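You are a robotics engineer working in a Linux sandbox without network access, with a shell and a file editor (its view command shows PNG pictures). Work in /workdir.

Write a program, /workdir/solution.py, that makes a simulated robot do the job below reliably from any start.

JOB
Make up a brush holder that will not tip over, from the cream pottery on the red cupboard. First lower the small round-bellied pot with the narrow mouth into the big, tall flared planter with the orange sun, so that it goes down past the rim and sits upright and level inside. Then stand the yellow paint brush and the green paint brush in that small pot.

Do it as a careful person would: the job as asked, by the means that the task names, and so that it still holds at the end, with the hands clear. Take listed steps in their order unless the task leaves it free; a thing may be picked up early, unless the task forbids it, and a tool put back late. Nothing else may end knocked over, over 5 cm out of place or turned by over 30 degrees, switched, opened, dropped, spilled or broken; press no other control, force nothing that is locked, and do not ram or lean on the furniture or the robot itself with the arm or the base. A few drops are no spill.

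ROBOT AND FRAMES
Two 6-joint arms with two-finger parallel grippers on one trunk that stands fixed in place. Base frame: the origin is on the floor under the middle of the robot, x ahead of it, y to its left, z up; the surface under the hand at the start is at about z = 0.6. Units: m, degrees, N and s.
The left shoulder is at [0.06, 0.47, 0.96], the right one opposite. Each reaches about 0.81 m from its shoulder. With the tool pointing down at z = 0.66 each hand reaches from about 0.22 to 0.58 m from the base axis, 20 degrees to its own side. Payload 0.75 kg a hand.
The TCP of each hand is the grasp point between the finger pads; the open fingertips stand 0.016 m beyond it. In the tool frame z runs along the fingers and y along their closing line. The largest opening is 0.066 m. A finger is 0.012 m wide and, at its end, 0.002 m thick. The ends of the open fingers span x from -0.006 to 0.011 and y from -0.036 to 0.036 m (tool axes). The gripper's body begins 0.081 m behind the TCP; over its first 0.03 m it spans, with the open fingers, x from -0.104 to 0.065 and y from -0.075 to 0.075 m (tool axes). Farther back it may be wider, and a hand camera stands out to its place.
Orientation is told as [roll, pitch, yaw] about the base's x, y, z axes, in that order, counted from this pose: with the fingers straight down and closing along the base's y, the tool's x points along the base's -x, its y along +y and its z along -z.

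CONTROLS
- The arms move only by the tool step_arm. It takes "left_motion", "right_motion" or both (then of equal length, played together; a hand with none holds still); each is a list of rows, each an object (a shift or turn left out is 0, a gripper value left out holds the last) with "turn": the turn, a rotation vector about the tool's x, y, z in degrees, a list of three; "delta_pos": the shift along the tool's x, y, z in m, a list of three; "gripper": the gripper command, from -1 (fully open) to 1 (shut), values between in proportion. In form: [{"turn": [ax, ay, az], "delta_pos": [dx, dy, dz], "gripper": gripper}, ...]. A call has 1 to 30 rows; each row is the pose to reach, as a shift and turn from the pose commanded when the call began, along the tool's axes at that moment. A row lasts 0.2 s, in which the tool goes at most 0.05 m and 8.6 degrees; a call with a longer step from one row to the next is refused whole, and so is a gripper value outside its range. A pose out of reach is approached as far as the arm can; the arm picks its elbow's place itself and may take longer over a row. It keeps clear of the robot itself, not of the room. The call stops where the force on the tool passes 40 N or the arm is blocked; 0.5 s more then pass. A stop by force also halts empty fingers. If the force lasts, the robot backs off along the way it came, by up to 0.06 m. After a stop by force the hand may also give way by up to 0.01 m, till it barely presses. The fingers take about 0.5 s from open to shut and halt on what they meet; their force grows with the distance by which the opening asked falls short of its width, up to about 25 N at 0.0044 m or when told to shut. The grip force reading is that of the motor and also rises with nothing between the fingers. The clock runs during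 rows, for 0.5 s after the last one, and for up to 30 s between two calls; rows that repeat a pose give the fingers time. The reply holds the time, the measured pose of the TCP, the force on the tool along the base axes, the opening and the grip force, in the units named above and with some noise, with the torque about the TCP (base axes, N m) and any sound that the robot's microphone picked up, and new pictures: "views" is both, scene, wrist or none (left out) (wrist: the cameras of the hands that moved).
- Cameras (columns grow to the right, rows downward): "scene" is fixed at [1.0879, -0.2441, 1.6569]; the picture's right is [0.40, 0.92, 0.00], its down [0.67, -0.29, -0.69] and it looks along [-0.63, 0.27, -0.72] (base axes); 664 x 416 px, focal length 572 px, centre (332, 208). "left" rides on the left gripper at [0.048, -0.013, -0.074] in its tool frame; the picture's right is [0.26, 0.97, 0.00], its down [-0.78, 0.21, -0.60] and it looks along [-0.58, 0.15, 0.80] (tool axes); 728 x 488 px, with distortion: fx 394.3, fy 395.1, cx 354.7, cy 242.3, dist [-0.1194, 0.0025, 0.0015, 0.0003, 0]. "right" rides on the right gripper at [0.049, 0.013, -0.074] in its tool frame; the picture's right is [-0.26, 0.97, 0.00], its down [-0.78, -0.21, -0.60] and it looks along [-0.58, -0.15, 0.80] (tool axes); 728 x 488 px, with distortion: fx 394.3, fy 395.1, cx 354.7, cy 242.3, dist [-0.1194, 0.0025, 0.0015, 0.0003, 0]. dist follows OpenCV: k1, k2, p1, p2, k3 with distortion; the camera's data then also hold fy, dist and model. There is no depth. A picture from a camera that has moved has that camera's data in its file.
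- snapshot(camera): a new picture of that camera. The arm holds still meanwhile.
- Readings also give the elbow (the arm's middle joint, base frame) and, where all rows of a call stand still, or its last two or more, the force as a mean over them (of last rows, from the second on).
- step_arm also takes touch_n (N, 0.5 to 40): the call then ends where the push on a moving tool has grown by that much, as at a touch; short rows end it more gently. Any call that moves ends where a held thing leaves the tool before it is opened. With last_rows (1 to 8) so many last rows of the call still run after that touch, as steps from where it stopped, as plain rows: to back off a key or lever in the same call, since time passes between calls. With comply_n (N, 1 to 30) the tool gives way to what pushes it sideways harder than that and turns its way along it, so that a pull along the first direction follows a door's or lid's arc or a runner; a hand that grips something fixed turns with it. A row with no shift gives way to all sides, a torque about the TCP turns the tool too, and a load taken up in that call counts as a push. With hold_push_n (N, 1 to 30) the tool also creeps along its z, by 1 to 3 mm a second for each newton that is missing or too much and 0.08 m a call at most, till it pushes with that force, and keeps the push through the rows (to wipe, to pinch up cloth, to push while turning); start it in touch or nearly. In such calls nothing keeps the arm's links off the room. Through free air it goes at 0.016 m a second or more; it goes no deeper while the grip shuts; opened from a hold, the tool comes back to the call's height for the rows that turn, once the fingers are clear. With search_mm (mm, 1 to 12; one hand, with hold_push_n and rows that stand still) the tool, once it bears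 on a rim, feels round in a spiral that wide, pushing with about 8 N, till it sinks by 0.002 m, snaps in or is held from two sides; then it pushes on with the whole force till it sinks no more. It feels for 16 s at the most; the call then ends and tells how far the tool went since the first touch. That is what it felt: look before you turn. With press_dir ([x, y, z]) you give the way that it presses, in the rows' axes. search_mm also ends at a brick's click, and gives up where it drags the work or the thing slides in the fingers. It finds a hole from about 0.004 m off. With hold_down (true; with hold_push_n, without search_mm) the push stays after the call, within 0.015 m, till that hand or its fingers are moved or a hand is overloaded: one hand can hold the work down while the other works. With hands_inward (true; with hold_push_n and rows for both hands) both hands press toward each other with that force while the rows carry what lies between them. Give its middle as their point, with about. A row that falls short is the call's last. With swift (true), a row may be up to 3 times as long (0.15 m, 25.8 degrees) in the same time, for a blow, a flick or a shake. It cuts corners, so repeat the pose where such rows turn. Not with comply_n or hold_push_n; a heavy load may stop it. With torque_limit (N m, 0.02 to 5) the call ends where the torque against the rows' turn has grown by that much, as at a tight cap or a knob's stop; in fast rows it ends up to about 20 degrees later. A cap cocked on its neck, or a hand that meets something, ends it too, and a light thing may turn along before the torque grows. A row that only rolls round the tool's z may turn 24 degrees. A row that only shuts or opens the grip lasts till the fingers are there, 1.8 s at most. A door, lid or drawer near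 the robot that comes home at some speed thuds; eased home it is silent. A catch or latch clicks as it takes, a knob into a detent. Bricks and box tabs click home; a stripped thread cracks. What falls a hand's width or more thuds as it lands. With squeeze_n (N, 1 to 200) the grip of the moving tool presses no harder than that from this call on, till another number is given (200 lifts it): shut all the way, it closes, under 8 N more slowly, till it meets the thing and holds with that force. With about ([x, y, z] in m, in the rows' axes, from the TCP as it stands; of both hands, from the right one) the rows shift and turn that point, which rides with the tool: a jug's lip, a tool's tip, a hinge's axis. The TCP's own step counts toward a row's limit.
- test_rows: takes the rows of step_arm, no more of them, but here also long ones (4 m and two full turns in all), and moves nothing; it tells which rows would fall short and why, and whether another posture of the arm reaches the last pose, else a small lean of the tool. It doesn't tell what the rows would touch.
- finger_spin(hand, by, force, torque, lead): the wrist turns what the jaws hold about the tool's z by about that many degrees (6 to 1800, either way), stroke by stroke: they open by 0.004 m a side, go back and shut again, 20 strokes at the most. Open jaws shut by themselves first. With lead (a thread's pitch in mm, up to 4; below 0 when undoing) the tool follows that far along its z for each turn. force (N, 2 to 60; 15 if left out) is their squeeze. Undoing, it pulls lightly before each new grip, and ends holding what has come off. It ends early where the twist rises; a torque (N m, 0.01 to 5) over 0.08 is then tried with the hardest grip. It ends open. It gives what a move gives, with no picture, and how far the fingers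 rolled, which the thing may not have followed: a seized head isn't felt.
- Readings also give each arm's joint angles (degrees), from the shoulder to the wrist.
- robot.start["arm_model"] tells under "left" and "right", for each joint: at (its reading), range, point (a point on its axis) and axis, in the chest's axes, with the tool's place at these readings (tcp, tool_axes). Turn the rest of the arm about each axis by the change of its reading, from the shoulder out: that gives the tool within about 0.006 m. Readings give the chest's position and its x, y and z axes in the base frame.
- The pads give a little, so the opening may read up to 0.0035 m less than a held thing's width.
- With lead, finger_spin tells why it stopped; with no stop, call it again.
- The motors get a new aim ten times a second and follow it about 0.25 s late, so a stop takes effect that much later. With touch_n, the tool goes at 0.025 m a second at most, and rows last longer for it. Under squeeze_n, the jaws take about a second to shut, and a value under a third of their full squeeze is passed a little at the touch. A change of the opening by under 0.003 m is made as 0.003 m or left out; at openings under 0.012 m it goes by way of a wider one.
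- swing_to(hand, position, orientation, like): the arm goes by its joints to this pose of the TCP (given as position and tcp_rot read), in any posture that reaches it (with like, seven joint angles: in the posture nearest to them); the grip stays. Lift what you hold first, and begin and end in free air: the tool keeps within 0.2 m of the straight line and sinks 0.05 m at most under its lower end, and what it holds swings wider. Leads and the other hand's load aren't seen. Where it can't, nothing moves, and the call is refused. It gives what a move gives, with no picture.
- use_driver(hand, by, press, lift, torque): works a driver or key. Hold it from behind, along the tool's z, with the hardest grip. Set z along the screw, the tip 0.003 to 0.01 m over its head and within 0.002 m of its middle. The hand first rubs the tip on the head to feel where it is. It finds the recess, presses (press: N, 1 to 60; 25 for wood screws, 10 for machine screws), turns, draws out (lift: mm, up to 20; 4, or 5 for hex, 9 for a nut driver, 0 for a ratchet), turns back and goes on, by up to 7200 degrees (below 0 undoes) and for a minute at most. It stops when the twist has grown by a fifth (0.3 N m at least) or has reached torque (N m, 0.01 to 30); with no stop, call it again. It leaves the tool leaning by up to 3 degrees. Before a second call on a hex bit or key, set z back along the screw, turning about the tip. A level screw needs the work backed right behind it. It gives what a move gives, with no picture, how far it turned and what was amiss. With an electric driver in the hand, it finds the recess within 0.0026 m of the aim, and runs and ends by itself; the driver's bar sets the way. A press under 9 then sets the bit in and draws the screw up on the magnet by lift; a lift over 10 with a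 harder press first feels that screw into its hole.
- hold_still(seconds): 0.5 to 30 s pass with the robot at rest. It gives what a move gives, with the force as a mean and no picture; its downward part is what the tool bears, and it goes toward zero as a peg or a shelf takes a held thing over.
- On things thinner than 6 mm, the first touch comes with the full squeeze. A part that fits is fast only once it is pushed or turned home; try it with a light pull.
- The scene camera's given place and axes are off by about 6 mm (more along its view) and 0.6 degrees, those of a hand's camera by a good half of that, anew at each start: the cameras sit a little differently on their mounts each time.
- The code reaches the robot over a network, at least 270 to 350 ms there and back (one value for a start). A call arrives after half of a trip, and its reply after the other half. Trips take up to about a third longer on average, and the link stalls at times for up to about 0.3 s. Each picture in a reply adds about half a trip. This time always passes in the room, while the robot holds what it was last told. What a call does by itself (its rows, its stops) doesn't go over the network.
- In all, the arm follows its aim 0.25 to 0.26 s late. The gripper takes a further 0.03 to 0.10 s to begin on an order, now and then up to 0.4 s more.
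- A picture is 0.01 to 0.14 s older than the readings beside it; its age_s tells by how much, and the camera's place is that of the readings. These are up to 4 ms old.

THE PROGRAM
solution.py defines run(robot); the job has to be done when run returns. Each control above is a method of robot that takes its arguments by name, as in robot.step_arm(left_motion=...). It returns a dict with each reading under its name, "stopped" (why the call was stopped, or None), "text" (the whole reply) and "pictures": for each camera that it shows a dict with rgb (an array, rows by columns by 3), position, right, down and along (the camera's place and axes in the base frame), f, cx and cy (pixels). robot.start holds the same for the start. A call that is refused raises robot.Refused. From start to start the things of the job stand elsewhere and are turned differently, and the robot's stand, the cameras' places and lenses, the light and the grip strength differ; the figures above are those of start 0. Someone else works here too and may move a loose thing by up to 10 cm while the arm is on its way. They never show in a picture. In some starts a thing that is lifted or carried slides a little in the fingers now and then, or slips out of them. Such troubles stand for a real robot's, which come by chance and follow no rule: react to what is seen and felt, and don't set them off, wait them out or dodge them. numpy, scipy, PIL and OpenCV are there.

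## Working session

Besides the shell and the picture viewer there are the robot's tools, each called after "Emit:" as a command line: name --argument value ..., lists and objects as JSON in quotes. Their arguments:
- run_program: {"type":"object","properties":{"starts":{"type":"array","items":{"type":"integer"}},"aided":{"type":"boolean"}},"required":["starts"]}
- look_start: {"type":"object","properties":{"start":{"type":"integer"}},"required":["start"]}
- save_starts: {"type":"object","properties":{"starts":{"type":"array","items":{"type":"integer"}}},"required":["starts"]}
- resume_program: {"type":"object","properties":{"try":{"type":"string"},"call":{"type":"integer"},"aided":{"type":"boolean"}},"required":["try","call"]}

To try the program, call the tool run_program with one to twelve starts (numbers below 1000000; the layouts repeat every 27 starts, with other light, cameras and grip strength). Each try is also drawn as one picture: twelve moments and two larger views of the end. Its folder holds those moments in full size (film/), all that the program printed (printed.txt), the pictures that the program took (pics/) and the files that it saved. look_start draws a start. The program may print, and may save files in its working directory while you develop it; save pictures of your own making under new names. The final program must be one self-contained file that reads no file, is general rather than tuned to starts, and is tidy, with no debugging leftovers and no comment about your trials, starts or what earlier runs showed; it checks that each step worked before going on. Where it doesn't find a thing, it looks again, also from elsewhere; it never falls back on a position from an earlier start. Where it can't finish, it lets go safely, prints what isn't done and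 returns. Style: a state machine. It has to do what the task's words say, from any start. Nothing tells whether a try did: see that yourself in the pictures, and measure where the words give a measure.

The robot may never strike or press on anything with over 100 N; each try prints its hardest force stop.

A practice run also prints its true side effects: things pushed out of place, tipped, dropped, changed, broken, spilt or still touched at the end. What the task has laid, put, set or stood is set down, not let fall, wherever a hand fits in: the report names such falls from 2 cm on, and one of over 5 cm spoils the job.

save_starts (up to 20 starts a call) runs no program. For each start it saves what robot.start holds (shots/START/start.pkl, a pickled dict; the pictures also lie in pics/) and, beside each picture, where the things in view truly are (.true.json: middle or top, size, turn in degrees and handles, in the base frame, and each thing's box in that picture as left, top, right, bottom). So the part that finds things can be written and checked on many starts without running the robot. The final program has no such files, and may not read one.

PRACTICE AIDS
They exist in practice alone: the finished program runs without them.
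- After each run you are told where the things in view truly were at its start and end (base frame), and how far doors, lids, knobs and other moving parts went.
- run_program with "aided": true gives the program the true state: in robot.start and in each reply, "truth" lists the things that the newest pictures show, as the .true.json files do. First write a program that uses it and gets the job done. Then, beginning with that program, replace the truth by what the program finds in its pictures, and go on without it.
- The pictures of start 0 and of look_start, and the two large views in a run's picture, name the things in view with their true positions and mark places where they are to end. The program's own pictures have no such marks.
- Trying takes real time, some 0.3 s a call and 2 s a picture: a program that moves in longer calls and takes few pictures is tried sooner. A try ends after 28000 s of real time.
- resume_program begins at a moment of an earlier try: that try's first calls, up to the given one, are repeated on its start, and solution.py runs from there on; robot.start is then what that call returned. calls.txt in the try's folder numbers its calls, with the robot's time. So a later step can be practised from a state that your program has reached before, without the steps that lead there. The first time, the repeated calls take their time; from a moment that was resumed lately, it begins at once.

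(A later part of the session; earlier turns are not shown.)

Emit:
run_program --starts '[1,2,3,4,5,6,7,10,11,12]'

```text
start 1: the program ran to its end; ended at 175 s after 80 calls; force stops 0; side effects: none; picture: runs/010_start1/film.png
truly, at the start (base frame, m): sun pinch pot middle [0.395, 0.147, 0.641], turned -165.0 degrees; sun planter top [0.348, 0.327, 0.607], turned -126.0 degrees; paint brush middle [0.285, 0.026, 0.604], turned -24.0 degrees; paint brush middle [0.484, 0.205, 0.604], turned 131.0 degrees; envelope pack middle [0.464, 0.424, 1.024], turned -45.0 degrees; sun planter middle [0.348, 0.327, 0.657], turned -126.0 degrees; striped mug middle [0.368, 0.566, 1.051], turned -45.0 degrees; voucher stand middle [0.519, 0.487, 1.105], turned -45.0 degrees; saucer middle [0.618, 0.322, 1.03], turned -53.0 degrees; cream bud vase middle [0.618, 0.322, 1.078], turned -53.0 degrees; key bunch middle [0.147, 0.269, 0.61], turned -25.0 degrees; rota sheet middle [0.139, 0.262, 0.601], its own corners [[0.024, 0.328, 0.601], [0.045, 0.169, 0.6], [0.253, 0.197, 0.605], [0.232, 0.355, 0.6]], 100% lying open; sun bowl middle [0.52, 0.017, 0.636], turned -65.0 degrees; candle holder middle [0.7, 0.241, 1.039], turned -45.0 degrees; glazed vase middle [0.254, 0.679, 1.086], turned 88.0 degrees; candle middle [0.7, 0.241, 1.135], turned -45.0 degrees
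truly, at the end (base frame, m): sun pinch pot middle [0.348, 0.327, 0.648], turned -111.0 degrees; sun planter top [0.348, 0.327, 0.607], turned -126.0 degrees; paint brush middle [0.378, 0.323, 0.69], turned -2.0 degrees; sun cup top [0.348, 0.327, 0.614], turned -111.0 degrees; paint brush middle [0.317, 0.332, 0.693], turned 147.0 degrees; envelope pack middle [0.464, 0.424, 1.024], turned -45.0 degrees; striped mug middle [0.368, 0.566, 1.051], turned -45.0 degrees; voucher stand middle [0.519, 0.487, 1.105], turned -45.0 degrees; glazed vase middle [0.254, 0.679, 1.086], turned 88.0 degrees; cream bud vase middle [0.618, 0.322, 1.078], turned -53.0 degrees; saucer middle [0.618, 0.322, 1.03], turned -53.0 degrees; sun planter middle [0.348, 0.327, 0.656], turned -126.0 degrees
truly, parts that move: red cupboard right door turns from 0 (shut) to 110 (open) degrees: 0 at the start, 0 to 0 on the way, 0 at the end
Done: the pot sits in the planter and both brushes stand in it

start 2: the program ran to its end; ended at 166 s after 72 calls; force stops 0; side effects: none; picture: runs/010_start2/film.png
truly, at the start (base frame, m): sun pinch pot middle [0.413, 0.121, 0.641], turned -53.0 degrees; sun planter top [0.33, 0.241, 0.607], turned -53.0 degrees; paint brush middle [0.378, -0.08, 0.604], turned 164.0 degrees; paint brush middle [0.508, 0.267, 0.604], turned -72.0 degrees; envelope pack middle [0.464, 0.424, 1.024], turned -45.0 degrees; striped mug middle [0.368, 0.565, 1.051], turned -45.0 degrees; sun planter middle [0.33, 0.241, 0.657], turned -53.0 degrees; voucher stand middle [0.519, 0.487, 1.105], turned -45.0 degrees; saucer middle [0.618, 0.322, 1.03], turned -53.0 degrees; cream bud vase middle [0.618, 0.322, 1.078], turned -53.0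 degrees; sun bowl middle [0.52, 0.017, 0.636], turned -65.0 degrees; key bunch middle [0.148, 0.269, 0.61], turned -25.0 degrees; rota sheet middle [0.139, 0.262, 0.601], its own corners [[0.024, 0.328, 0.601], [0.045, 0.169, 0.6], [0.253, 0.197, 0.605], [0.232, 0.355, 0.6]], 100% lying open; candle holder middle [0.7, 0.24, 1.039], turned -45.0 degrees; doodled cup middle [0.587, -0.134, 0.635], turned -53.0 degrees; candle middle [0.7, 0.24, 1.135], turned -45.0 degrees
truly, at the end (base frame, m): sun pinch pot middle [0.331, 0.238, 0.648], turned 17.0 degrees; sun planter top [0.33, 0.241, 0.607], turned -53.0 degrees; paint brush middle [0.36, 0.233, 0.689], turned -1.0 degrees; sun cup top [0.331, 0.238, 0.614], turned 17.0 degrees; paint brush middle [0.36, 0.223, 0.695], turned 2.0 degrees; envelope pack middle [0.464, 0.424, 1.024], turned -45.0 degrees; striped mug middle [0.368, 0.565, 1.051], turned -45.0 degrees; voucher stand middle [0.519, 0.487, 1.105], turned -45.0 degrees; cream bud vase middle [0.618, 0.322, 1.078], turned -53.0 degrees; saucer middle [0.618, 0.322, 1.03], turned -53.0 degrees; sun planter middle [0.33, 0.241, 0.656], turned -53.0 degrees
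truly, parts that move: red cupboard right door turns from 0 (shut) to 110 (open) degrees: 0 at the start, 0 to 0 on the way, 0 at the end
Done: the pot sits in the planter and both brushes stand in it

start 3: the program ran to its end; ended at 159 s after 70 calls; force stops 0; side effects: none; picture: runs/010_start3/film.png
truly, at the start (base frame, m): sun pinch pot middle [0.409, -0.231, 0.641], turned -104.0 degrees; sun planter top [0.464, -0.052, 0.607], turned -67.0 degrees; paint brush middle [0.237, -0.264, 0.604], turned -96.0 degrees; paint brush middle [0.518, -0.356, 0.604], turned 90.0 degrees; sun bowl middle [0.379, -0.406, 0.636], turned -110.0 degrees; key bunch middle [0.295, 0.036, 0.61], turned -70.0 degrees; sun planter middle [0.464, -0.052, 0.657], turned -67.0 degrees; envelope pack middle [0.628, -0.078, 1.024], turned -90.0 degrees; rota sheet middle [0.283, 0.037, 0.601], its own corners [[0.249, 0.165, 0.601], [0.152, 0.038, 0.6], [0.318, -0.09, 0.605], [0.415, 0.037, 0.6]], 100% lying open; doodled cup middle [0.32, -0.56, 0.635], turned -98.0 degrees; saucer middle [0.665, -0.259, 1.03], turned -98.0 degrees; cream bud vase middle [0.665, -0.259, 1.078], turned -98.0 degrees; striped mug middle [0.66, 0.09, 1.051], turned -90.0 degrees; voucher stand middle [0.711, -0.073, 1.105], turned -90.0 degrees
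truly, at the end (base frame, m): sun pinch pot middle [0.465, -0.05, 0.648], turned -177.0 degrees; sun planter top [0.464, -0.052, 0.607], turned -67.0 degrees; paint brush middle [0.435, -0.035, 0.702], turned 156.0 degrees; sun cup top [0.465, -0.05, 0.614], turned -177.0 degrees; paint brush middle [0.44, -0.065, 0.689], turned -154.0 degrees; candle middle [0.665, -0.375, 1.135], turned -90.0 degrees; candle holder middle [0.665, -0.375, 1.039], turned -90.0 degrees; cream bud vase middle [0.665, -0.259, 1.078], turned -98.0 degrees; saucer middle [0.665, -0.259, 1.03], turned -98.0 degrees; card pack middle [0.662, -0.493, 1.059], turned -90.0 degrees; card holder middle [0.661, -0.493, 1.072], turned -90.0 degrees; terracotta cup middle [0.625, -0.608, 1.054], turned -98.0 degrees
Done: the pot sits in the planter and both brushes stand in it

start 4: the program ran to its end; ended at 243 s after 102 calls; force stops 0; side effects: none; picture: runs/010_start4/film.png
truly, at the start (base frame, m): sun pinch pot middle [0.449, 0.086, 0.641], turned -53.0 degrees; sun planter top [0.365, 0.205, 0.607], turned -53.0 degrees; paint brush middle [0.378, -0.076, 0.604], turned 153.0 degrees; paint brush middle [0.483, 0.268, 0.604], turned 140.0 degrees; envelope pack middle [0.499, 0.389, 1.024], turned -45.0 degrees; voucher stand middle [0.554, 0.451, 1.105], turned -45.0 degrees; saucer middle [0.654, 0.287, 1.03], turned -53.0 degrees; striped mug middle [0.403, 0.53, 1.051], turned -45.0 degrees; cream bud vase middle [0.654, 0.287, 1.078], turned -53.0 degrees; sun planter middle [0.365, 0.205, 0.657], turned -53.0 degrees; sun bowl middle [0.555, -0.019, 0.636], turned -65.0 degrees; candle holder middle [0.735, 0.205, 1.039], turned -45.0 degrees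; doodled cup middle [0.623, -0.169, 0.635], turned -53.0 degrees; key bunch middle [0.183, 0.234, 0.61], turned -25.0 degrees; rota sheet middle [0.174, 0.227, 0.601], its own corners [[0.059, 0.292, 0.601], [0.08, 0.134, 0.6], [0.288, 0.161, 0.605], [0.267, 0.32, 0.6]], 100% lying open
truly, at the end (base frame, m): sun pinch pot middle [0.365, 0.203, 0.648], turned -149.0 degrees; paint brush middle [0.339, 0.19, 0.689], turned -157.0 degrees; paint brush middle [0.364, 0.171, 0.699], turned -120.0 degrees; striped mug middle [0.403, 0.53, 1.051], turned -45.0 degrees; envelope pack middle [0.499, 0.389, 1.024], turned -45.0 degrees; voucher stand middle [0.554, 0.451, 1.105], turned -45.0 degrees; cream bud vase middle [0.654, 0.287, 1.078], turned -53.0 degrees; saucer middle [0.654, 0.287, 1.03], turned -53.0 degrees
truly, parts that move: red cupboard right door turns from 0 (shut) to 110 (open) degrees: 0 at the start, 0 to 0 on the way, 0 at the end
Done: the pot sits in the planter and both brushes stand in it

start 5: the program ran to its end; ended at 244 s after 104 calls; force stops 0; side effects: none; picture: runs/010_start5/film.png
truly, at the start (base frame, m): sun pinch pot middle [0.351, -0.194, 0.641], turned -168.0 degrees; sun planter top [0.465, 0.008, 0.607], turned -169.0 degrees; paint brush middle [0.265, -0.209, 0.604], turned -98.0 degrees; sun cup top [0.351, -0.194, 0.607], turned -168.0 degrees; paint brush middle [0.503, -0.306, 0.604], turned 99.0 degrees; key bunch middle [0.295, 0.086, 0.61], turned -70.0 degrees; sun planter middle [0.465, 0.008, 0.657], turned -169.0 degrees; sun bowl middle [0.379, -0.356, 0.636], turned -110.0 degrees; rota sheet middle [0.283, 0.087, 0.601], its own corners [[0.249, 0.215, 0.601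], [0.152, 0.088, 0.6], [0.318, -0.04, 0.605], [0.415, 0.087, 0.6]], 100% lying open; doodled cup middle [0.32, -0.51, 0.635], turned -98.0 degrees; candle holder middle [0.665, -0.325, 1.039], turned -90.0 degrees; envelope pack middle [0.628, -0.028, 1.024], turned -90.0 degrees; saucer middle [0.665, -0.209, 1.03], turned -98.0 degrees; cream bud vase middle [0.665, -0.209, 1.078], turned -98.0 degrees
truly, at the end (base frame, m): sun pinch pot middle [0.465, 0.012, 0.648], turned -102.0 degrees; sun planter top [0.465, 0.008, 0.607], turned -169.0 degrees; paint brush middle [0.438, 0.022, 0.69], turned 162.0 degrees; sun cup top [0.465, 0.012, 0.614], turned -102.0 degrees; paint brush middle [0.492, -0.003, 0.694], turned -54.0 degrees; candle middle [0.665, -0.325, 1.135], turned -90.0 degrees; candle holder middle [0.665, -0.325, 1.039], turned -90.0 degrees; card pack middle [0.662, -0.443, 1.059], turned -90.0 degrees; card holder middle [0.661, -0.443, 1.072], turned -90.0 degrees; terracotta cup middle [0.625, -0.558, 1.054], turned -98.0 degrees; cream bud vase middle [0.665, -0.209, 1.078], turned -98.0 degrees; saucer middle [0.665, -0.209, 1.03], turned -98.0 degrees
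Done: the pot sits in the planter and both brushes stand in it

start 6: the program ran to its end; ended at 255 s after 110 calls; force stops 0; side effects: none; picture: runs/010_start6/film.png
truly, at the start (base frame, m): sun pinch pot middle [0.484, 0.05, 0.641], turned -53.0 degrees; sun planter top [0.409, 0.307, 0.607], turned 151.0 degrees; paint brush middle [0.382, -0.058, 0.604], turned -36.0 degrees; paint brush middle [0.547, 0.141, 0.604], turned -46.0 degrees; envelope pack middle [0.535, 0.354, 1.024], turned -45.0 degrees; striped mug middle [0.439, 0.495, 1.051], turned -45.0 degrees; voucher stand middle [0.59, 0.416, 1.105], turned -45.0 degrees; saucer middle [0.689, 0.251, 1.03], turned -53.0 degrees; sun planter middle [0.409, 0.307, 0.657], turned 151.0 degrees; cream bud vase middle [0.689, 0.251, 1.078], turned -53.0 degrees; candle holder middle [0.771, 0.17, 1.039], turned -45.0 degrees; glazed vase middle [0.325, 0.608, 1.086], turned 88.0 degrees; key bunch middle [0.218, 0.198, 0.61], turned -25.0 degrees; rota sheet middle [0.209, 0.191, 0.601], its own corners [[0.095, 0.257, 0.601], [0.116, 0.099, 0.6], [0.324, 0.126, 0.605], [0.303, 0.284, 0.6]], 100% lying open; candle middle [0.771, 0.17, 1.135], turned -45.0 degrees; sun bowl middle [0.591, -0.054, 0.636], turned -65.0 degrees
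truly, at the end (base frame, m): sun pinch pot middle [0.411, 0.306, 0.648], turned -4.0 degrees; sun planter top [0.409, 0.307, 0.607], turned 150.0 degrees; paint brush middle [0.386, 0.323, 0.69], turned 134.0 degrees; sun cup top [0.411, 0.306, 0.614], turned -4.0 degrees; paint brush middle [0.434, 0.283, 0.701], turned -67.0 degrees; striped mug middle [0.439, 0.495, 1.051], turned -45.0 degrees; glazed vase middle [0.325, 0.608, 1.086], turned 88.0 degrees; envelope pack middle [0.535, 0.354, 1.024], turned -45.0 degrees; voucher stand middle [0.59, 0.416, 1.105], turned -45.0 degrees; glazed pinch pot middle [0.24, 0.693, 1.051], turned -126.0 degrees; cream bud vase middle [0.689, 0.251, 1.078], turned -53.0 degrees; saucer middle [0.689, 0.251, 1.03], turned -53.0 degrees
truly, parts that move: red cupboard right door turns from 0 (shut) to 110 (open) degrees: 0 at the start, 0 to 0 on the way, 0 at the end
Done: the pot sits in the planter and both brushes stand in it

start 7: the program ran to its end; ended at 394 s after 177 calls; force stops 0; side effects: none; picture: runs/010_start7/film.png
truly, at the start (base frame, m): sun pinch pot middle [0.378, -0.057, 0.641], turned -98.0 degrees; sun planter top [0.505, 0.166, 0.607], turned -55.0 degrees; paint brush middle [0.261, -0.123, 0.604], turned -94.0 degrees; sun cup top [0.378, -0.057, 0.607], turned -98.0 degrees; paint brush middle [0.513, -0.164, 0.604], turned -109.0 degrees; envelope pack middle [0.628, 0.122, 1.024], turned -90.0 degrees; sun planter middle [0.505, 0.166, 0.657], turned -55.0 degrees; saucer middle [0.665, -0.059, 1.03], turned -98.0 degrees; sun bowl middle [0.379, -0.206, 0.636], turned -110.0 degrees; voucher stand middle [0.711, 0.127, 1.105], turned -90.0 degrees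; doodled cup middle [0.32, -0.36, 0.635], turned -98.0 degrees; key bunch middle [0.295, 0.236, 0.61], turned -70.0 degrees; rota sheet middle [0.283, 0.237, 0.601], its own corners [[0.249, 0.365, 0.601], [0.152, 0.238, 0.6], [0.318, 0.11, 0.605], [0.415, 0.237, 0.6]], 100% lying open
truly, at the end (base frame, m): sun pinch pot middle [0.504, 0.167, 0.648], turned -114.0 degrees; sun planter top [0.505, 0.166, 0.607], turned -55.0 degrees; paint brush middle [0.503, 0.196, 0.69], turned 89.0 degrees; sun cup top [0.504, 0.167, 0.614], turned -114.0 degrees; paint brush middle [0.485, 0.142, 0.693], turned -151.0 degrees; terracotta cup middle [0.625, -0.408, 1.054], turned -98.0 degrees; card pack middle [0.662, -0.293, 1.059], turned -90.0 degrees; card holder middle [0.661, -0.293, 1.072], turned -90.0 degrees; candle middle [0.665, -0.175, 1.135], turned -90.0 degrees; candle holder middle [0.665, -0.175, 1.039], turned -90.0 degrees
Setback: the left arm stopped in row 6 (left hand): the held thing left the tool; the commanded pose is now the measured one
Setback: the left arm stopped in row 6 (left hand): the held thing left the tool; the commanded pose is now the measured one
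Setback: the left arm stopped in row 12 (left hand): the held thing left the tool; the commanded pose is now the measured one
Done: the pot sits in the planter and both brushes stand in it

start 10: the program ran to its end; ended at 241 s after 114 calls; force stops 0; side effects: none; picture: runs/010_start10/film.png
truly, at the start (base frame, m): sun pinch pot middle [0.484, 0.05, 0.641], turned -53.0 degrees; sun planter top [0.382, 0.273, 0.607], turned 59.0 degrees; paint brush middle [0.443, -0.159, 0.604], turned 156.0 degrees; paint brush middle [0.546, 0.181, 0.604], turned -180.0 degrees; envelope pack middle [0.535, 0.354, 1.024], turned -45.0 degrees; voucher stand middle [0.59, 0.416, 1.105], turned -45.0 degrees; saucer middle [0.689, 0.251, 1.03], turned -53.0 degrees; sun planter middle [0.382, 0.273, 0.657], turned 59.0 degrees; candle holder middle [0.771, 0.17, 1.039], turned -45.0 degrees; key bunch middle [0.218, 0.198, 0.61], turned -25.0 degrees; rota sheet middle [0.209, 0.191, 0.601], its own corners [[0.095, 0.257, 0.601], [0.116, 0.099, 0.6], [0.324, 0.126, 0.605], [0.303, 0.284, 0.6]], 100% lying open; sun bowl middle [0.591, -0.054, 0.636], turned -65.0 degrees
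truly, at the end (base frame, m): sun pinch pot middle [0.391, 0.269, 0.648], turned 71.0 degrees; sun planter top [0.394, 0.27, 0.607], turned 62.0 degrees; paint brush middle [0.42, 0.265, 0.689], turned -11.0 degrees; sun cup top [0.391, 0.269, 0.614], turned 71.0 degrees; paint brush middle [0.362, 0.258, 0.695], turned -129.0 degrees; envelope pack middle [0.535, 0.354, 1.024], turned -45.0 degrees; voucher stand middle [0.59, 0.416, 1.105], turned -45.0 degrees; saucer middle [0.689, 0.251, 1.03], turned -53.0 degrees
truly, parts that move: red cupboard right door turns from 0 (shut) to 110 (open) degrees: 0 at the start, 0 to 0 on the way, 0 at the end
Done: the pot sits in the planter and both brushes stand in it

start 11: the program ran to its end; ended at 188 s after 82 calls; force stops 0; side effects: none; picture: runs/010_start11/film.png
truly, at the start (base frame, m): sun pinch pot middle [0.496, 0.128, 0.641], turned 135.0 degrees; sun planter top [0.337, 0.158, 0.607], turned 44.0 degrees; paint brush middle [0.432, -0.088, 0.604], turned 138.0 degrees; paint brush middle [0.465, 0.272, 0.604], turned -50.0 degrees; envelope pack middle [0.499, 0.389, 1.024], turned -45.0 degrees; striped mug middle [0.403, 0.53, 1.051], turned -45.0 degrees; voucher stand middle [0.554, 0.451, 1.105], turned -45.0 degrees; saucer middle [0.654, 0.287, 1.03], turned -53.0 degrees; sun planter middle [0.337, 0.158, 0.657], turned 44.0 degrees; cream bud vase middle [0.654, 0.287, 1.078], turned -53.0 degrees; sun bowl middle [0.555, -0.019, 0.636], turned -65.0 degrees; doodled cup middle [0.623, -0.169, 0.635], turned -53.0 degrees; key bunch middle [0.183, 0.234, 0.61], turned -25.0 degrees; candle holder middle [0.736, 0.205, 1.039], turned -45.0 degrees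; rota sheet middle [0.174, 0.227, 0.601], its own corners [[0.06, 0.292, 0.601], [0.08, 0.134, 0.6], [0.289, 0.161, 0.601], [0.267, 0.32, 0.6]], 100% lying open; glazed vase middle [0.29, 0.643, 1.086], turned 88.0 degrees
truly, at the end (base frame, m): sun pinch pot middle [0.341, 0.156, 0.648], turned 141.0 degrees; sun planter top [0.339, 0.159, 0.607], turned 41.0 degrees; paint brush middle [0.312, 0.159, 0.69], turned 167.0 degrees; sun cup top [0.341, 0.156, 0.614], turned 141.0 degrees; paint brush middle [0.372, 0.163, 0.701], turned -6.0 degrees; striped mug middle [0.403, 0.53, 1.051], turned -45.0 degrees; envelope pack middle [0.499, 0.389, 1.024], turned -45.0 degrees; glazed vase middle [0.29, 0.643, 1.086], turned 88.0 degrees; voucher stand middle [0.554, 0.451, 1.105], turned -45.0 degrees; saucer middle [0.654, 0.287, 1.03], turned -53.0 degrees; cream bud vase middle [0.654, 0.287, 1.078], turned -53.0 degrees; sun planter middle [0.339, 0.159, 0.656], turned 41.0 degrees; key bunch middle [0.183, 0.234, 0.61], turned -25.0 degrees; rota sheet middle [0.174, 0.227, 0.601], its own corners [[0.06, 0.292, 0.601], [0.08, 0.134, 0.6], [0.289, 0.161, 0.605], [0.267, 0.32, 0.6]], 100% lying open
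Done: the pot sits in the planter and both brushes stand in it

start 12: the program ran to its end; ended at 339 s after 138 calls; force stops 0; side effects: none; picture: runs/010_start12/film.png
truly, at the start (base frame, m): sun pinch pot middle [0.484, 0.05, 0.641], turned -53.0 degrees; sun planter top [0.4, 0.17, 0.607], turned -53.0 degrees; paint brush middle [0.366, -0.045, 0.604], turned -37.0 degrees; sun cup top [0.484, 0.05, 0.607], turned -53.0 degrees; paint brush middle [0.546, 0.168, 0.604], turned -49.0 degrees; envelope pack middle [0.535, 0.354, 1.024], turned -45.0 degrees; voucher stand middle [0.59, 0.416, 1.105], turned -45.0 degrees; striped mug middle [0.439, 0.495, 1.051], turned -45.0 degrees; saucer middle [0.689, 0.251, 1.03], turned -53.0 degrees; cream bud vase middle [0.689, 0.251, 1.078], turned -53.0 degrees; sun planter middle [0.4, 0.17, 0.657], turned -53.0 degrees; candle holder middle [0.771, 0.17, 1.039], turned -45.0 degrees; sun bowl middle [0.591, -0.054, 0.636], turned -65.0 degrees; key bunch middle [0.218, 0.198, 0.61], turned -25.0 degrees
truly, at the end (base frame, m): sun pinch pot middle [0.366, 0.174, 0.648], turned -137.0 degrees; paint brush middle [0.337, 0.167, 0.689], turned -163.0 degrees; paint brush middle [0.394, 0.158, 0.701], turned -16.0 degrees; envelope pack middle [0.535, 0.354, 1.024], turned -45.0 degrees; voucher stand middle [0.59, 0.416, 1.105], turned -45.0 degrees; cream bud vase middle [0.689, 0.251, 1.078], turned -53.0 degrees; saucer middle [0.689, 0.251, 1.03], turned -53.0 degrees
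truly, parts that move: red cupboard right door turns from 0 (shut) to 110 (open) degrees: 0 at the start, 0 to 0 on the way, 0 at the end
Setback: the green is not between the fingers
No way is seen to get the green to its place
Done: the pot sits in the planter and both brushes stand in it
```

```bash
cd /workdir && ls && wc -l src/* && cat build.sh && cat src/i_job.py
```

```text
__pycache__
all.py
build.sh
e1.py
e2.py
e3.py
ed.py
fitfinger.py
fitshape.py
laytop.py
lib.py
logm.py
m0.png
m1.png
m2.png
ml.png
mont.py
mr.png
o1.txt
old
pics
runs
shape.pkl
shots
solution.py
src
start0
summ.py
t.png
t1.py
t2.png
t2.py
t3.py
t_log.py
t_plan.py
t_scene.py
t_stand.py
topview.py
tr.sh
vm.py
   143 src/a_kin.py
    82 src/b_view.py
   251 src/c_things.py
   282 src/d_world.py
   239 src/e_find.py
   155 src/f_space.py
   290 src/g_plan.py
   125 src/h_arm.py
   456 src/i_job.py
    71 src/z_dev.py
  2094 total
#!/bin/sh
# ./build.sh dev | final
cd /workdir; if [ "$1" = final ]; then cat src/[a-y]_*.py > solution.py; else cat src/[a-z]_*.py > solution.py; fi; python3 -m py_compile solution.py && wc -l solution.py


# ---------------------------------------------------------------- the job as a state machine

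MAX_SETBACKS, MAX_PLANS = 14, 14
HELD_WIDTH = (0.001, 0.011)        # openings at which the fingers hold a wall or a handle
HARD_PLAN = 8                      # a plan that costs more is a reason to make room
TASKS = {"pot": "the small pot does not sit level in the planter",
         "yellow": "the yellow brush does not stand in the pot",
         "green": "the green brush does not stand in the pot"}


def tilt(pose):
    return np.arccos(np.clip(pose.axis[2], -1, 1))


class Job:
    """Each state is a method that does one step, checks it and returns the next state."""

    def __init__(self, robot):
        self.robot, self.world = robot, World()
        for hand in HANDS:
            self.world.note_reading(hand, read_arm(hand, robot.start))
        self.arms = {hand: Arm(robot, self.world, hand) for hand in HANDS}
        self.pot, self.planter = self.world.things["pot"], self.world.things["planter"]
        self.order = [self.world.things[name] for name in TASKS]
        self.eye = np.array(robot.start["pictures"]["scene"]["position"])
        self.parked, self.moving = set(), HANDS[0]
        self.looks = dict.fromkeys(HANDS, 0)                    # pictures that tied each hand to the room
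        self.plans = dict.fromkeys(self.order, 0)
        self.failed = {thing: [] for thing in self.world.things.values()}
        self.slid = np.zeros(3)                                 # how far the planter has been slid
        self.setbacks = self.seatings = self.carries = 0
        self.plan = self.goal = self.wanted = None

    def run(self):
        state = self.survey
        while state:
            try:
                state = state()
            except Setback as setback:
                print("Setback:", setback)
                self.setbacks += 1
                state = self.recover if self.setbacks < MAX_SETBACKS else self.give_up

    # what is known

    def is_done(self, thing):
        if thing.inside is None:
            return False
        pose = self.world.where(thing)
        return thing is not self.pot or tilt(pose) < 8 * DEG and pose.p[2] < TOP + FLOOR + 0.006

    def to_do(self):
        """The things still to be dealt with. A pot that will not get more level is left as it is."""
        settled = self.pot.inside and (self.seatings > 2 or any(t.inside is self.pot for t in self.order))
        left = [t for t in self.order if not self.is_done(t) and not (t is self.pot and settled)]
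        if self.pot in left and self.plans[self.pot] >= MAX_PLANS:
            return []
        return [t for t in left if self.plans[t] < MAX_PLANS]

    def missing(self):
        return self.world.back is None or not all(t.known for t in (self.planter, self.pot, self.wanted))

    def held(self):
        return next((t for t in self.order if t.hand), None)

    def grips_something(self, hand):
        return HELD_WIDTH[0] < self.arms[hand].width < HELD_WIDTH[1]

    def grip_pose(self):
        thing = self.plan.thing
        return resting(thing, self.world.where(thing)) @ spun(self.plan.spin) @ self.plan.grip

    def goal_origin(self):
        """What `self.goal` is counted from: a goal in a vessel moves with the estimate of that vessel."""
        if self.plan.relay is not None:
            return np.zeros(3)
        vessel = goal_vessel(self.world, self.plan.thing)
        if not vessel.known:
            raise Setback(f"the {vessel.name} is no longer where it was")
        return self.world.where(vessel).p

    def goal_tool(self, share=0.0):
        """The tool pose that has the held thing at its goal, or this share of the way up from it."""
        thing, goal = self.plan.thing, self.goal.shifted(self.goal_origin())
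        rise = goal_rise(self.world, thing, goal) if self.plan.relay is None else 0.03 * UP
        return goal.shifted(share * rise) @ self.world.local(thing).inv()

    # looking and going places

    def take_in(self, pictures):
        """Feeds pictures to the estimate; returns the last one and how each thing matched in it."""
        views = [View(name, pictures[name], self.world.readings) for name in ("scene",) + HANDS if name in pictures]
        for i, view in enumerate(views):
            matched = observe(self.world, view, views[:i])
            if view.camera != "scene" and sum(m[0] for m in matched.values()) > 60:
                self.looks[view.camera] += 1
        return view, matched

    def look(self, hand, scene=True):
        if self.held():
            self.world.allow_slide(self.held())
        pictures = self.arms[hand].rest(views="both" if scene else "wrist")["pictures"]
        if self.held() and not self.grips_something(self.held().hand):
            raise Setback(f"the {self.held().name} is no longer in the hand")
        return self.take_in({name: p for name, p in pictures.items() if name in ("scene", hand)})

    def park(self, hand):
        if hand in self.parked:
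            return
        self.moving = hand
        for q in choose_park(self.world, hand, self.eye):
            if self.arms[hand].travel(q):
                return self.parked.add(hand)
        raise Setback(f"no place to park the {hand} arm")

    def travel(self, hand, q, width=None):
        """Gets the other arm out of the way and goes to a true joint vector; tells whether there was a path."""
        self.park(other_hand(hand))
        self.parked.discard(hand)
        self.moving, thing = hand, self.held()
        return self.arms[hand].travel(q, width, thing and (thing, self.world.local(thing)))

    def face(self, hand, targets, steep=False, avoid=()):
        """Points a hand's camera at the targets; tells whether that could be done."""
        self.park(other_hand(hand))
        q = choose_view(self.world, hand, targets, steep, avoid)
        return q is not None and self.travel(hand, q, FULL_OPEN)

    def back_off(self, hand):
        """Leaves whatever the hand is close to, by the straight way that has most room."""
        arm, space = self.arms[hand], Space(self.world, hand)
        ways = unit([UP, UP - arm.tool.axis, -arm.tool.axis])
        q = inverse(hand, arm.tool.shifted(ways[:, None] * np.linspace(0.01, 0.06, 6)[:, None]))
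        room = np.minimum(space.clearance(np.nan_to_num(q), arm.width), 0.03).mean(1)
        room[space.slack(q)[:, -1].min(1) < -2 * DEG] = -1
        if room.max() > -1 and space.clearance(self.world.joints(hand), arm.width) < 0.04:
            arm.line(arm.tool.shifted(0.06 * ways[room.argmax()]))

    def press_down(self, hand, target):
        """Sinks onto a tool pose in which the fingertips or the load meet what is under them."""
        arm = self.arms[hand]
        arm.line(target.shifted(0.01 * UP), 0.012)
        arm.trim(target.shifted(0.01 * UP), 0.003)
        arm.line(target.shifted(-0.003 * UP), 0.006, free=False)

    # states

    def survey(self):
        self.take_in(self.robot.start["pictures"])
        for hand in HANDS:
            self.arms[hand].resync()
        for hand in HANDS:
            self.park(hand)
        self.take_in(self.robot.snapshot(camera="scene")["pictures"])
        return self.decide

    def decide(self):
        to_do = self.to_do()
        if not to_do:
            return self.finish
        thing = self.wanted = self.pot if self.pot in to_do else min(to_do, key=lambda t: self.plans[t] // 7)
        self.plans[thing] += 1
        if self.missing():
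            return self.search
        self.plan = choose_plan(self.world, thing, self.failed[thing])
        hand = self.plan.hand if self.plan else min(HANDS, key=lambda h: length(SHOULDER[h] - self.world.where(thing).p))
        if self.looks[hand] < 2 or self.plan is None and self.plans[thing] % 2:
            self.looks[hand] += 1
            if self.face(hand, self.world.where(thing).apply(thing.spheres()[0][::5])):
                self.look(hand)
            return self.decide
        if self.plan is None or self.plan.cost > HARD_PLAN:
            others = [t for t in to_do if t is not thing and t.known]
            self.plan = choose_slide(self.world, [thing] + others, self.slid) or self.plan
        if self.plan is None:
            print(f"No way is seen to get the {thing.name} to its place")
            self.plans[thing] += 4
            return self.decide
        return self.approach

    def search(self):
        """Looks for what is missing: with the arms out of the way, into the planter, then all along the top."""
        for hand in HANDS:
            self.park(hand)
        for hand in HANDS:
            if self.missing():
                self.look(hand)
        stops = []
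        if self.planter.known:
            stops.append(self.world.where(self.planter).apply(self.planter.rings[-1, ::8]))
        if self.world.back is not None:
            normal, offset = self.world.back
            middle = (offset - TOP_DEPTH / 2) * normal + TOP * UP
            along = np.cross(UP, normal)
            for side in middle @ along + np.array([0, 0.2, -0.2, 0.4, -0.4]) - 0.45 * normal[1]:
                stops += [middle + side * along + depth * normal + 0.06 * heading(np.arange(3) * 2.1)
                          for depth in (0.09, -0.09)]
        for targets in stops:
            if not self.missing():
                return self.decide
            for hand in sorted(HANDS, key=lambda h: length(SHOULDER[h] - targets.mean(0))):
                if self.face(hand, targets):
                    self.look(hand)
                    break
        if self.missing():
            print(f"What is needed for the {self.wanted.name} was not found")
            self.plans[self.wanted] += MAX_PLANS // 2
        return self.decide

    def approach(self):
        hand, thing = self.plan.hand, self.plan.thing
        planned, start = self.grip_pose(), self.world.where(thing).p
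        if not self.travel(hand, inverse(hand, hover(thing, planned)), opening(thing)):
            self.failed[thing].append((hand, planned))
            return self.decide
        self.world.loosen(thing, [0.002, 0.002, 0])
        view, _ = self.look(hand)
        if thing.on_top and thing.known and self.world.evidence(view, thing)[0] < 0.1:
            self.world.forget(thing)
        if not thing.known or length(self.grip_pose().p - planned.p) > 0.015:
            return self.decide
        if not np.isfinite(Space(self.world, hand).cost(top_stages(thing, self.grip_pose()[None]), -0.002)[0]):
            return self.decide
        if thing is self.planter:
            self.plan = self.plan._replace(relay=self.plan.relay.shifted(self.world.where(thing).p - start))
        self.arms[hand].trim(hover(thing, self.grip_pose()), 0.005)
        return self.grasp

    def grasp(self):
        hand, thing = self.plan.hand, self.plan.thing
        arm, target = self.arms[hand], self.grip_pose()
        self.failed[thing].append((hand, target))
        if is_pottery(thing):
            arm.line(target, 0.012)
            arm.trim(target)
        else:
            dip = abs(target.R[2, 1]) * (arm.width - 0.008) / 2       # the lower fingertip meets the top first
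            self.press_down(hand, target.shifted(dip * UP))
        self.look(hand, scene=False)
        if not thing.known or length(self.grip_pose().p - arm.tool.p) > 0.014:
            raise Setback(f"the {thing.name} is not between the fingers")
        if not is_pottery(thing) and dip > 0.001:
            arm.line(target.shifted(-0.003 * UP), 0.002, width=0.012, free=False)
        arm.rest(0, rows=2)
        if not self.grips_something(hand):
            raise Setback(f"the fingers missed the {thing.name}")
        if thing is self.planter:
            return self.slide
        miss = (arm.tool.inv() @ self.grip_pose()).p * [1, 0, 1]
        held = (spun(self.plan.spin if is_pottery(thing) else 0) @ self.plan.grip).inv().shifted(miss)
        turn = np.array([7, 1, 4] if is_pottery(thing) else [1, 4, 1]) * DEG
        self.world.put(thing, held, [0.001] * 3, turn, hand, pivot=np.zeros(3))
        self.carries = 0
        return self.lift

    def slide(self):
        """Draws the planter along the top, with the gripped side eased up so that it trails and cannot trip."""
        arm, start = self.arms[self.plan.hand], self.world.where(self.planter).p
        tool, shift = arm.tool, (self.plan.relay.p - start) * [1, 1, 0]
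        ease = 0.003 * UP if (tool.p - start) @ shift > 0 else 0
        self.slid += shift
        arm.line(tool.shifted(shift + ease), 0.004, free=False)
        arm.line(tool.shifted(shift), 0.004, free=False)
        moved = (arm.tool.p - tool.p) * [1, 1, 0]
        self.slid += moved - shift
        arm.rest(POT_OPEN, rows=2)
        self.world.put_on_top(self.planter, self.world.where(self.planter).shifted(moved), 0.004)
        for thing in self.order:
            if thing.inside:
                self.world.put_inside(thing, self.world.where(thing).shifted(moved), thing.inside)
        arm.line(hover(self.planter, arm.tool))
        self.failed[self.planter].pop()
        return self.inspect

    def lift(self):
        thing, hand = self.held(), self.held().hand
        arm, low = self.arms[hand], self.world.where(thing).p
        rise = 0.04
        if self.planter.known and length((low - self.world.where(self.planter).p)[:2]) < self.planter.radius:
            rise = max(TOP + FLOOR + 0.125 - low[2], 0.01)
        arm.line(arm.tool.shifted(rise * UP), 0.012)
        view, _ = self.look(hand)
        colour, bare, _ = self.world.evidence(view, thing)
        if bare > 0.3 and bare > colour:
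            raise Setback(f"the {thing.name} is not seen in the hand")
        return self.carry

    def choose_goal(self):
        """Picks the end pose that suits the grip as it now is; failing that, a place on the top."""
        thing, hand = self.held(), self.held().hand
        space, grip = Space(self.world, hand), self.world.local(thing).inv()[None]

        def best(poses, costs):
            costs = costs + 0.5 * length((inverse(hand, poses @ grip) - self.world.joints(hand)) * REACH)
            order = cheapest(np.nan_to_num(costs.ravel(), nan=np.inf, posinf=np.inf), 1)
            return poses[np.unravel_index(order[0], costs.shape)] if len(order) else None

        def best_on_top(spots, costs):
            return best(spots[:, None] @ spun(spins(thing)[0]), top_costs(space, thing, spots, grip)[:, 0] + costs[:, None])

        goal, relay = None, self.plan.relay
        if self.carries <= 3 and relay is None and goal_vessel(self.world, thing).known:
            poses, costs = goal_poses(self.world, thing)
            goal = best(poses, costs + goal_costs(space, thing, poses, grip)[0])
        elif self.carries <= 3 and relay is not None and room_on_top(self.world, thing, relay[None])[0] > 0:
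            goal = best_on_top(relay[None], np.zeros(1))
        if goal is None:
            spots, costs = free_spots(self.world, thing)
            goal = best_on_top(spots, costs + 0.5 * self.world.random.random(len(costs)))
            if goal is None:
                raise Setback(f"no place is seen for the {thing.name}")
            self.plan = self.plan._replace(relay=resting(thing, goal))
        self.goal = goal.shifted(-self.goal_origin())

    def carry(self):
        thing, hand = self.held(), self.held().hand
        self.carries += 1
        if self.carries > 7:
            raise Setback(f"the {thing.name} cannot be brought anywhere")
        self.choose_goal()
        planned = self.goal_tool(1)
        if not self.travel(hand, inverse(hand, planned)):
            return self.carry
        self.look(hand)
        if self.plan.relay is None and not goal_vessel(self.world, thing).known:
            return self.carry
        above = self.goal_tool(1)
        if length(above.p - planned.p) > 0.02 or length(rotvec(above.R @ planned.R.T)) > 6 * DEG:
            return self.carry
        self.arms[hand].trim(above, 0.005)
        return self.lower

    def lower(self):
        thing, hand = self.held(), self.held().hand
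        arm = self.arms[hand]
        if self.plan.relay is None:
            halfway = self.goal_tool(0.5 if is_pottery(thing) else 0.7)
            arm.line(halfway)
            arm.trim(halfway)
            self.look(hand)
        bears_on_it = is_pottery(thing) or self.plan.relay is not None
        if bears_on_it:
            self.press_down(hand, self.goal_tool())
        else:
            arm.line(self.goal_tool(), 0.01, free=False)
        for _ in range(2):
            self.look(hand, scene=not bears_on_it)
            off = self.world.where(thing).p - self.goal.p - self.goal_origin()
            if off[2] < (0.004 if bears_on_it else 0.008) and length(off[:2]) < 0.015:
                return self.release
            if off[2] > 0.015 or length(off[:2]) >= 0.015:
                break
            arm.line(self.goal_tool().shifted(-0.004 * UP), 0.005, free=False)
        if off[2] < 0.008 and length(off[:2]) < 0.015:
            return self.release
        raise Setback(f"the {thing.name} does not go down to its place")

    def release(self):
        thing, hand = self.held(), self.held().hand
        arm, pose = self.arms[hand], self.world.where(thing)
        if self.plan.relay is not None:
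            self.world.put_on_top(thing, pose, 0.004)
            arm.rest(POT_OPEN if is_pottery(thing) else POT_LOOSE, rows=2)
            arm.line(hover(thing, arm.tool))
            self.failed[thing].pop()
            self.look(hand)
            return self.decide
        if is_pottery(thing):
            upright = Pose(pose.p * [1, 1, 0] + (TOP + FLOOR) * UP, rot(np.cross(pose.axis, UP)) @ pose.R)
            self.world.put_inside(thing, upright, self.planter)
            self.seatings += 1
            arm.rest(POT_LOOSE, rows=2)
            arm.line(backed(arm.tool, 0.03))
            arm.line(arm.tool.shifted(0.04 * UP))
        else:
            self.world.put_inside(thing, pose, self.pot)
            arm.rest(BRUSH_OPEN, rows=2)
            arm.line(backed(arm.tool, 0.06))
        return self.inspect

    def inspect(self):
        """Looks into the planter from above and finds anew what is in it."""
        contents, eyes = [t for t in self.order if t.inside], []
        centre = self.world.where(self.planter).p
        targets = centre + 0.11 * UP + 0.06 * heading(np.arange(4) * np.pi / 2)
        for hand in (self.moving, self.moving, other_hand(self.moving)):
            if not self.face(hand, targets, True, eyes):
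                continue
            for thing in contents:
                if thing is not self.pot:
                    self.world.forget(thing)
            view, matched = self.look(hand)
            eyes.append(self.world.camera(view).p)
            fits, count = matched.get("pot", (0, 0))
            if self.pot.inside and fits < 0.55 * count:
                self.world.forget(self.pot)
                observe(self.world, view)
            if all(self.is_done(thing) for thing in contents):
                break
        return self.decide

    def recover(self):
        """Goes on with what is still in the hand; else lets go, backs off and looks afresh."""
        hand, thing = self.moving, self.held()
        arm = self.arms[hand]
        if thing and self.grips_something(hand) and self.carries <= 7:
            self.carries += 1
            return self.lift
        if thing:
            self.let_go()
        elif arm.width < POT_LOOSE:
            arm.rest(POT_LOOSE, rows=2)
        self.back_off(hand)
        self.look(hand)
        return self.decide

    def let_go(self):
        """Lowers what is held straight down until it bears on something, and opens the hand."""
        thing = self.held()
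        arm = self.arms[thing.hand]
        lowest = self.world.where(thing).apply(thing.spheres()[0])[:, 2].min() - 0.01
        self.world.forget(thing)
        if self.grips_something(arm.hand):
            try:
                arm.line(arm.tool.shifted((TOP - lowest) * UP), 0.008, free=False, touch_n=10)
            except Setback:
                pass
        arm.rest(POT_OPEN, rows=2)

    def finish(self):
        for hand in HANDS:
            self.park(hand)
        self.take_in(self.robot.snapshot(camera="scene")["pictures"])
        return self.decide if self.to_do() else self.report

    def give_up(self):
        try:
            if self.held():
                self.let_go()
            self.arms[self.moving].rest(max(self.arms[self.moving].width, POT_LOOSE))
            self.back_off(self.moving)
            for hand in HANDS:
                self.park(hand)
        except Setback as setback:
            print("Setback:", setback)
        return self.report

    def report(self):
        undone = [TASKS[thing.name] for thing in self.order if not self.is_done(thing)]
        print("Not done: " + "; ".join(undone) if undone else "Done: the pot sits in the planter and both brushes stand in it")


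def run(robot):
    Job(robot).run()
```

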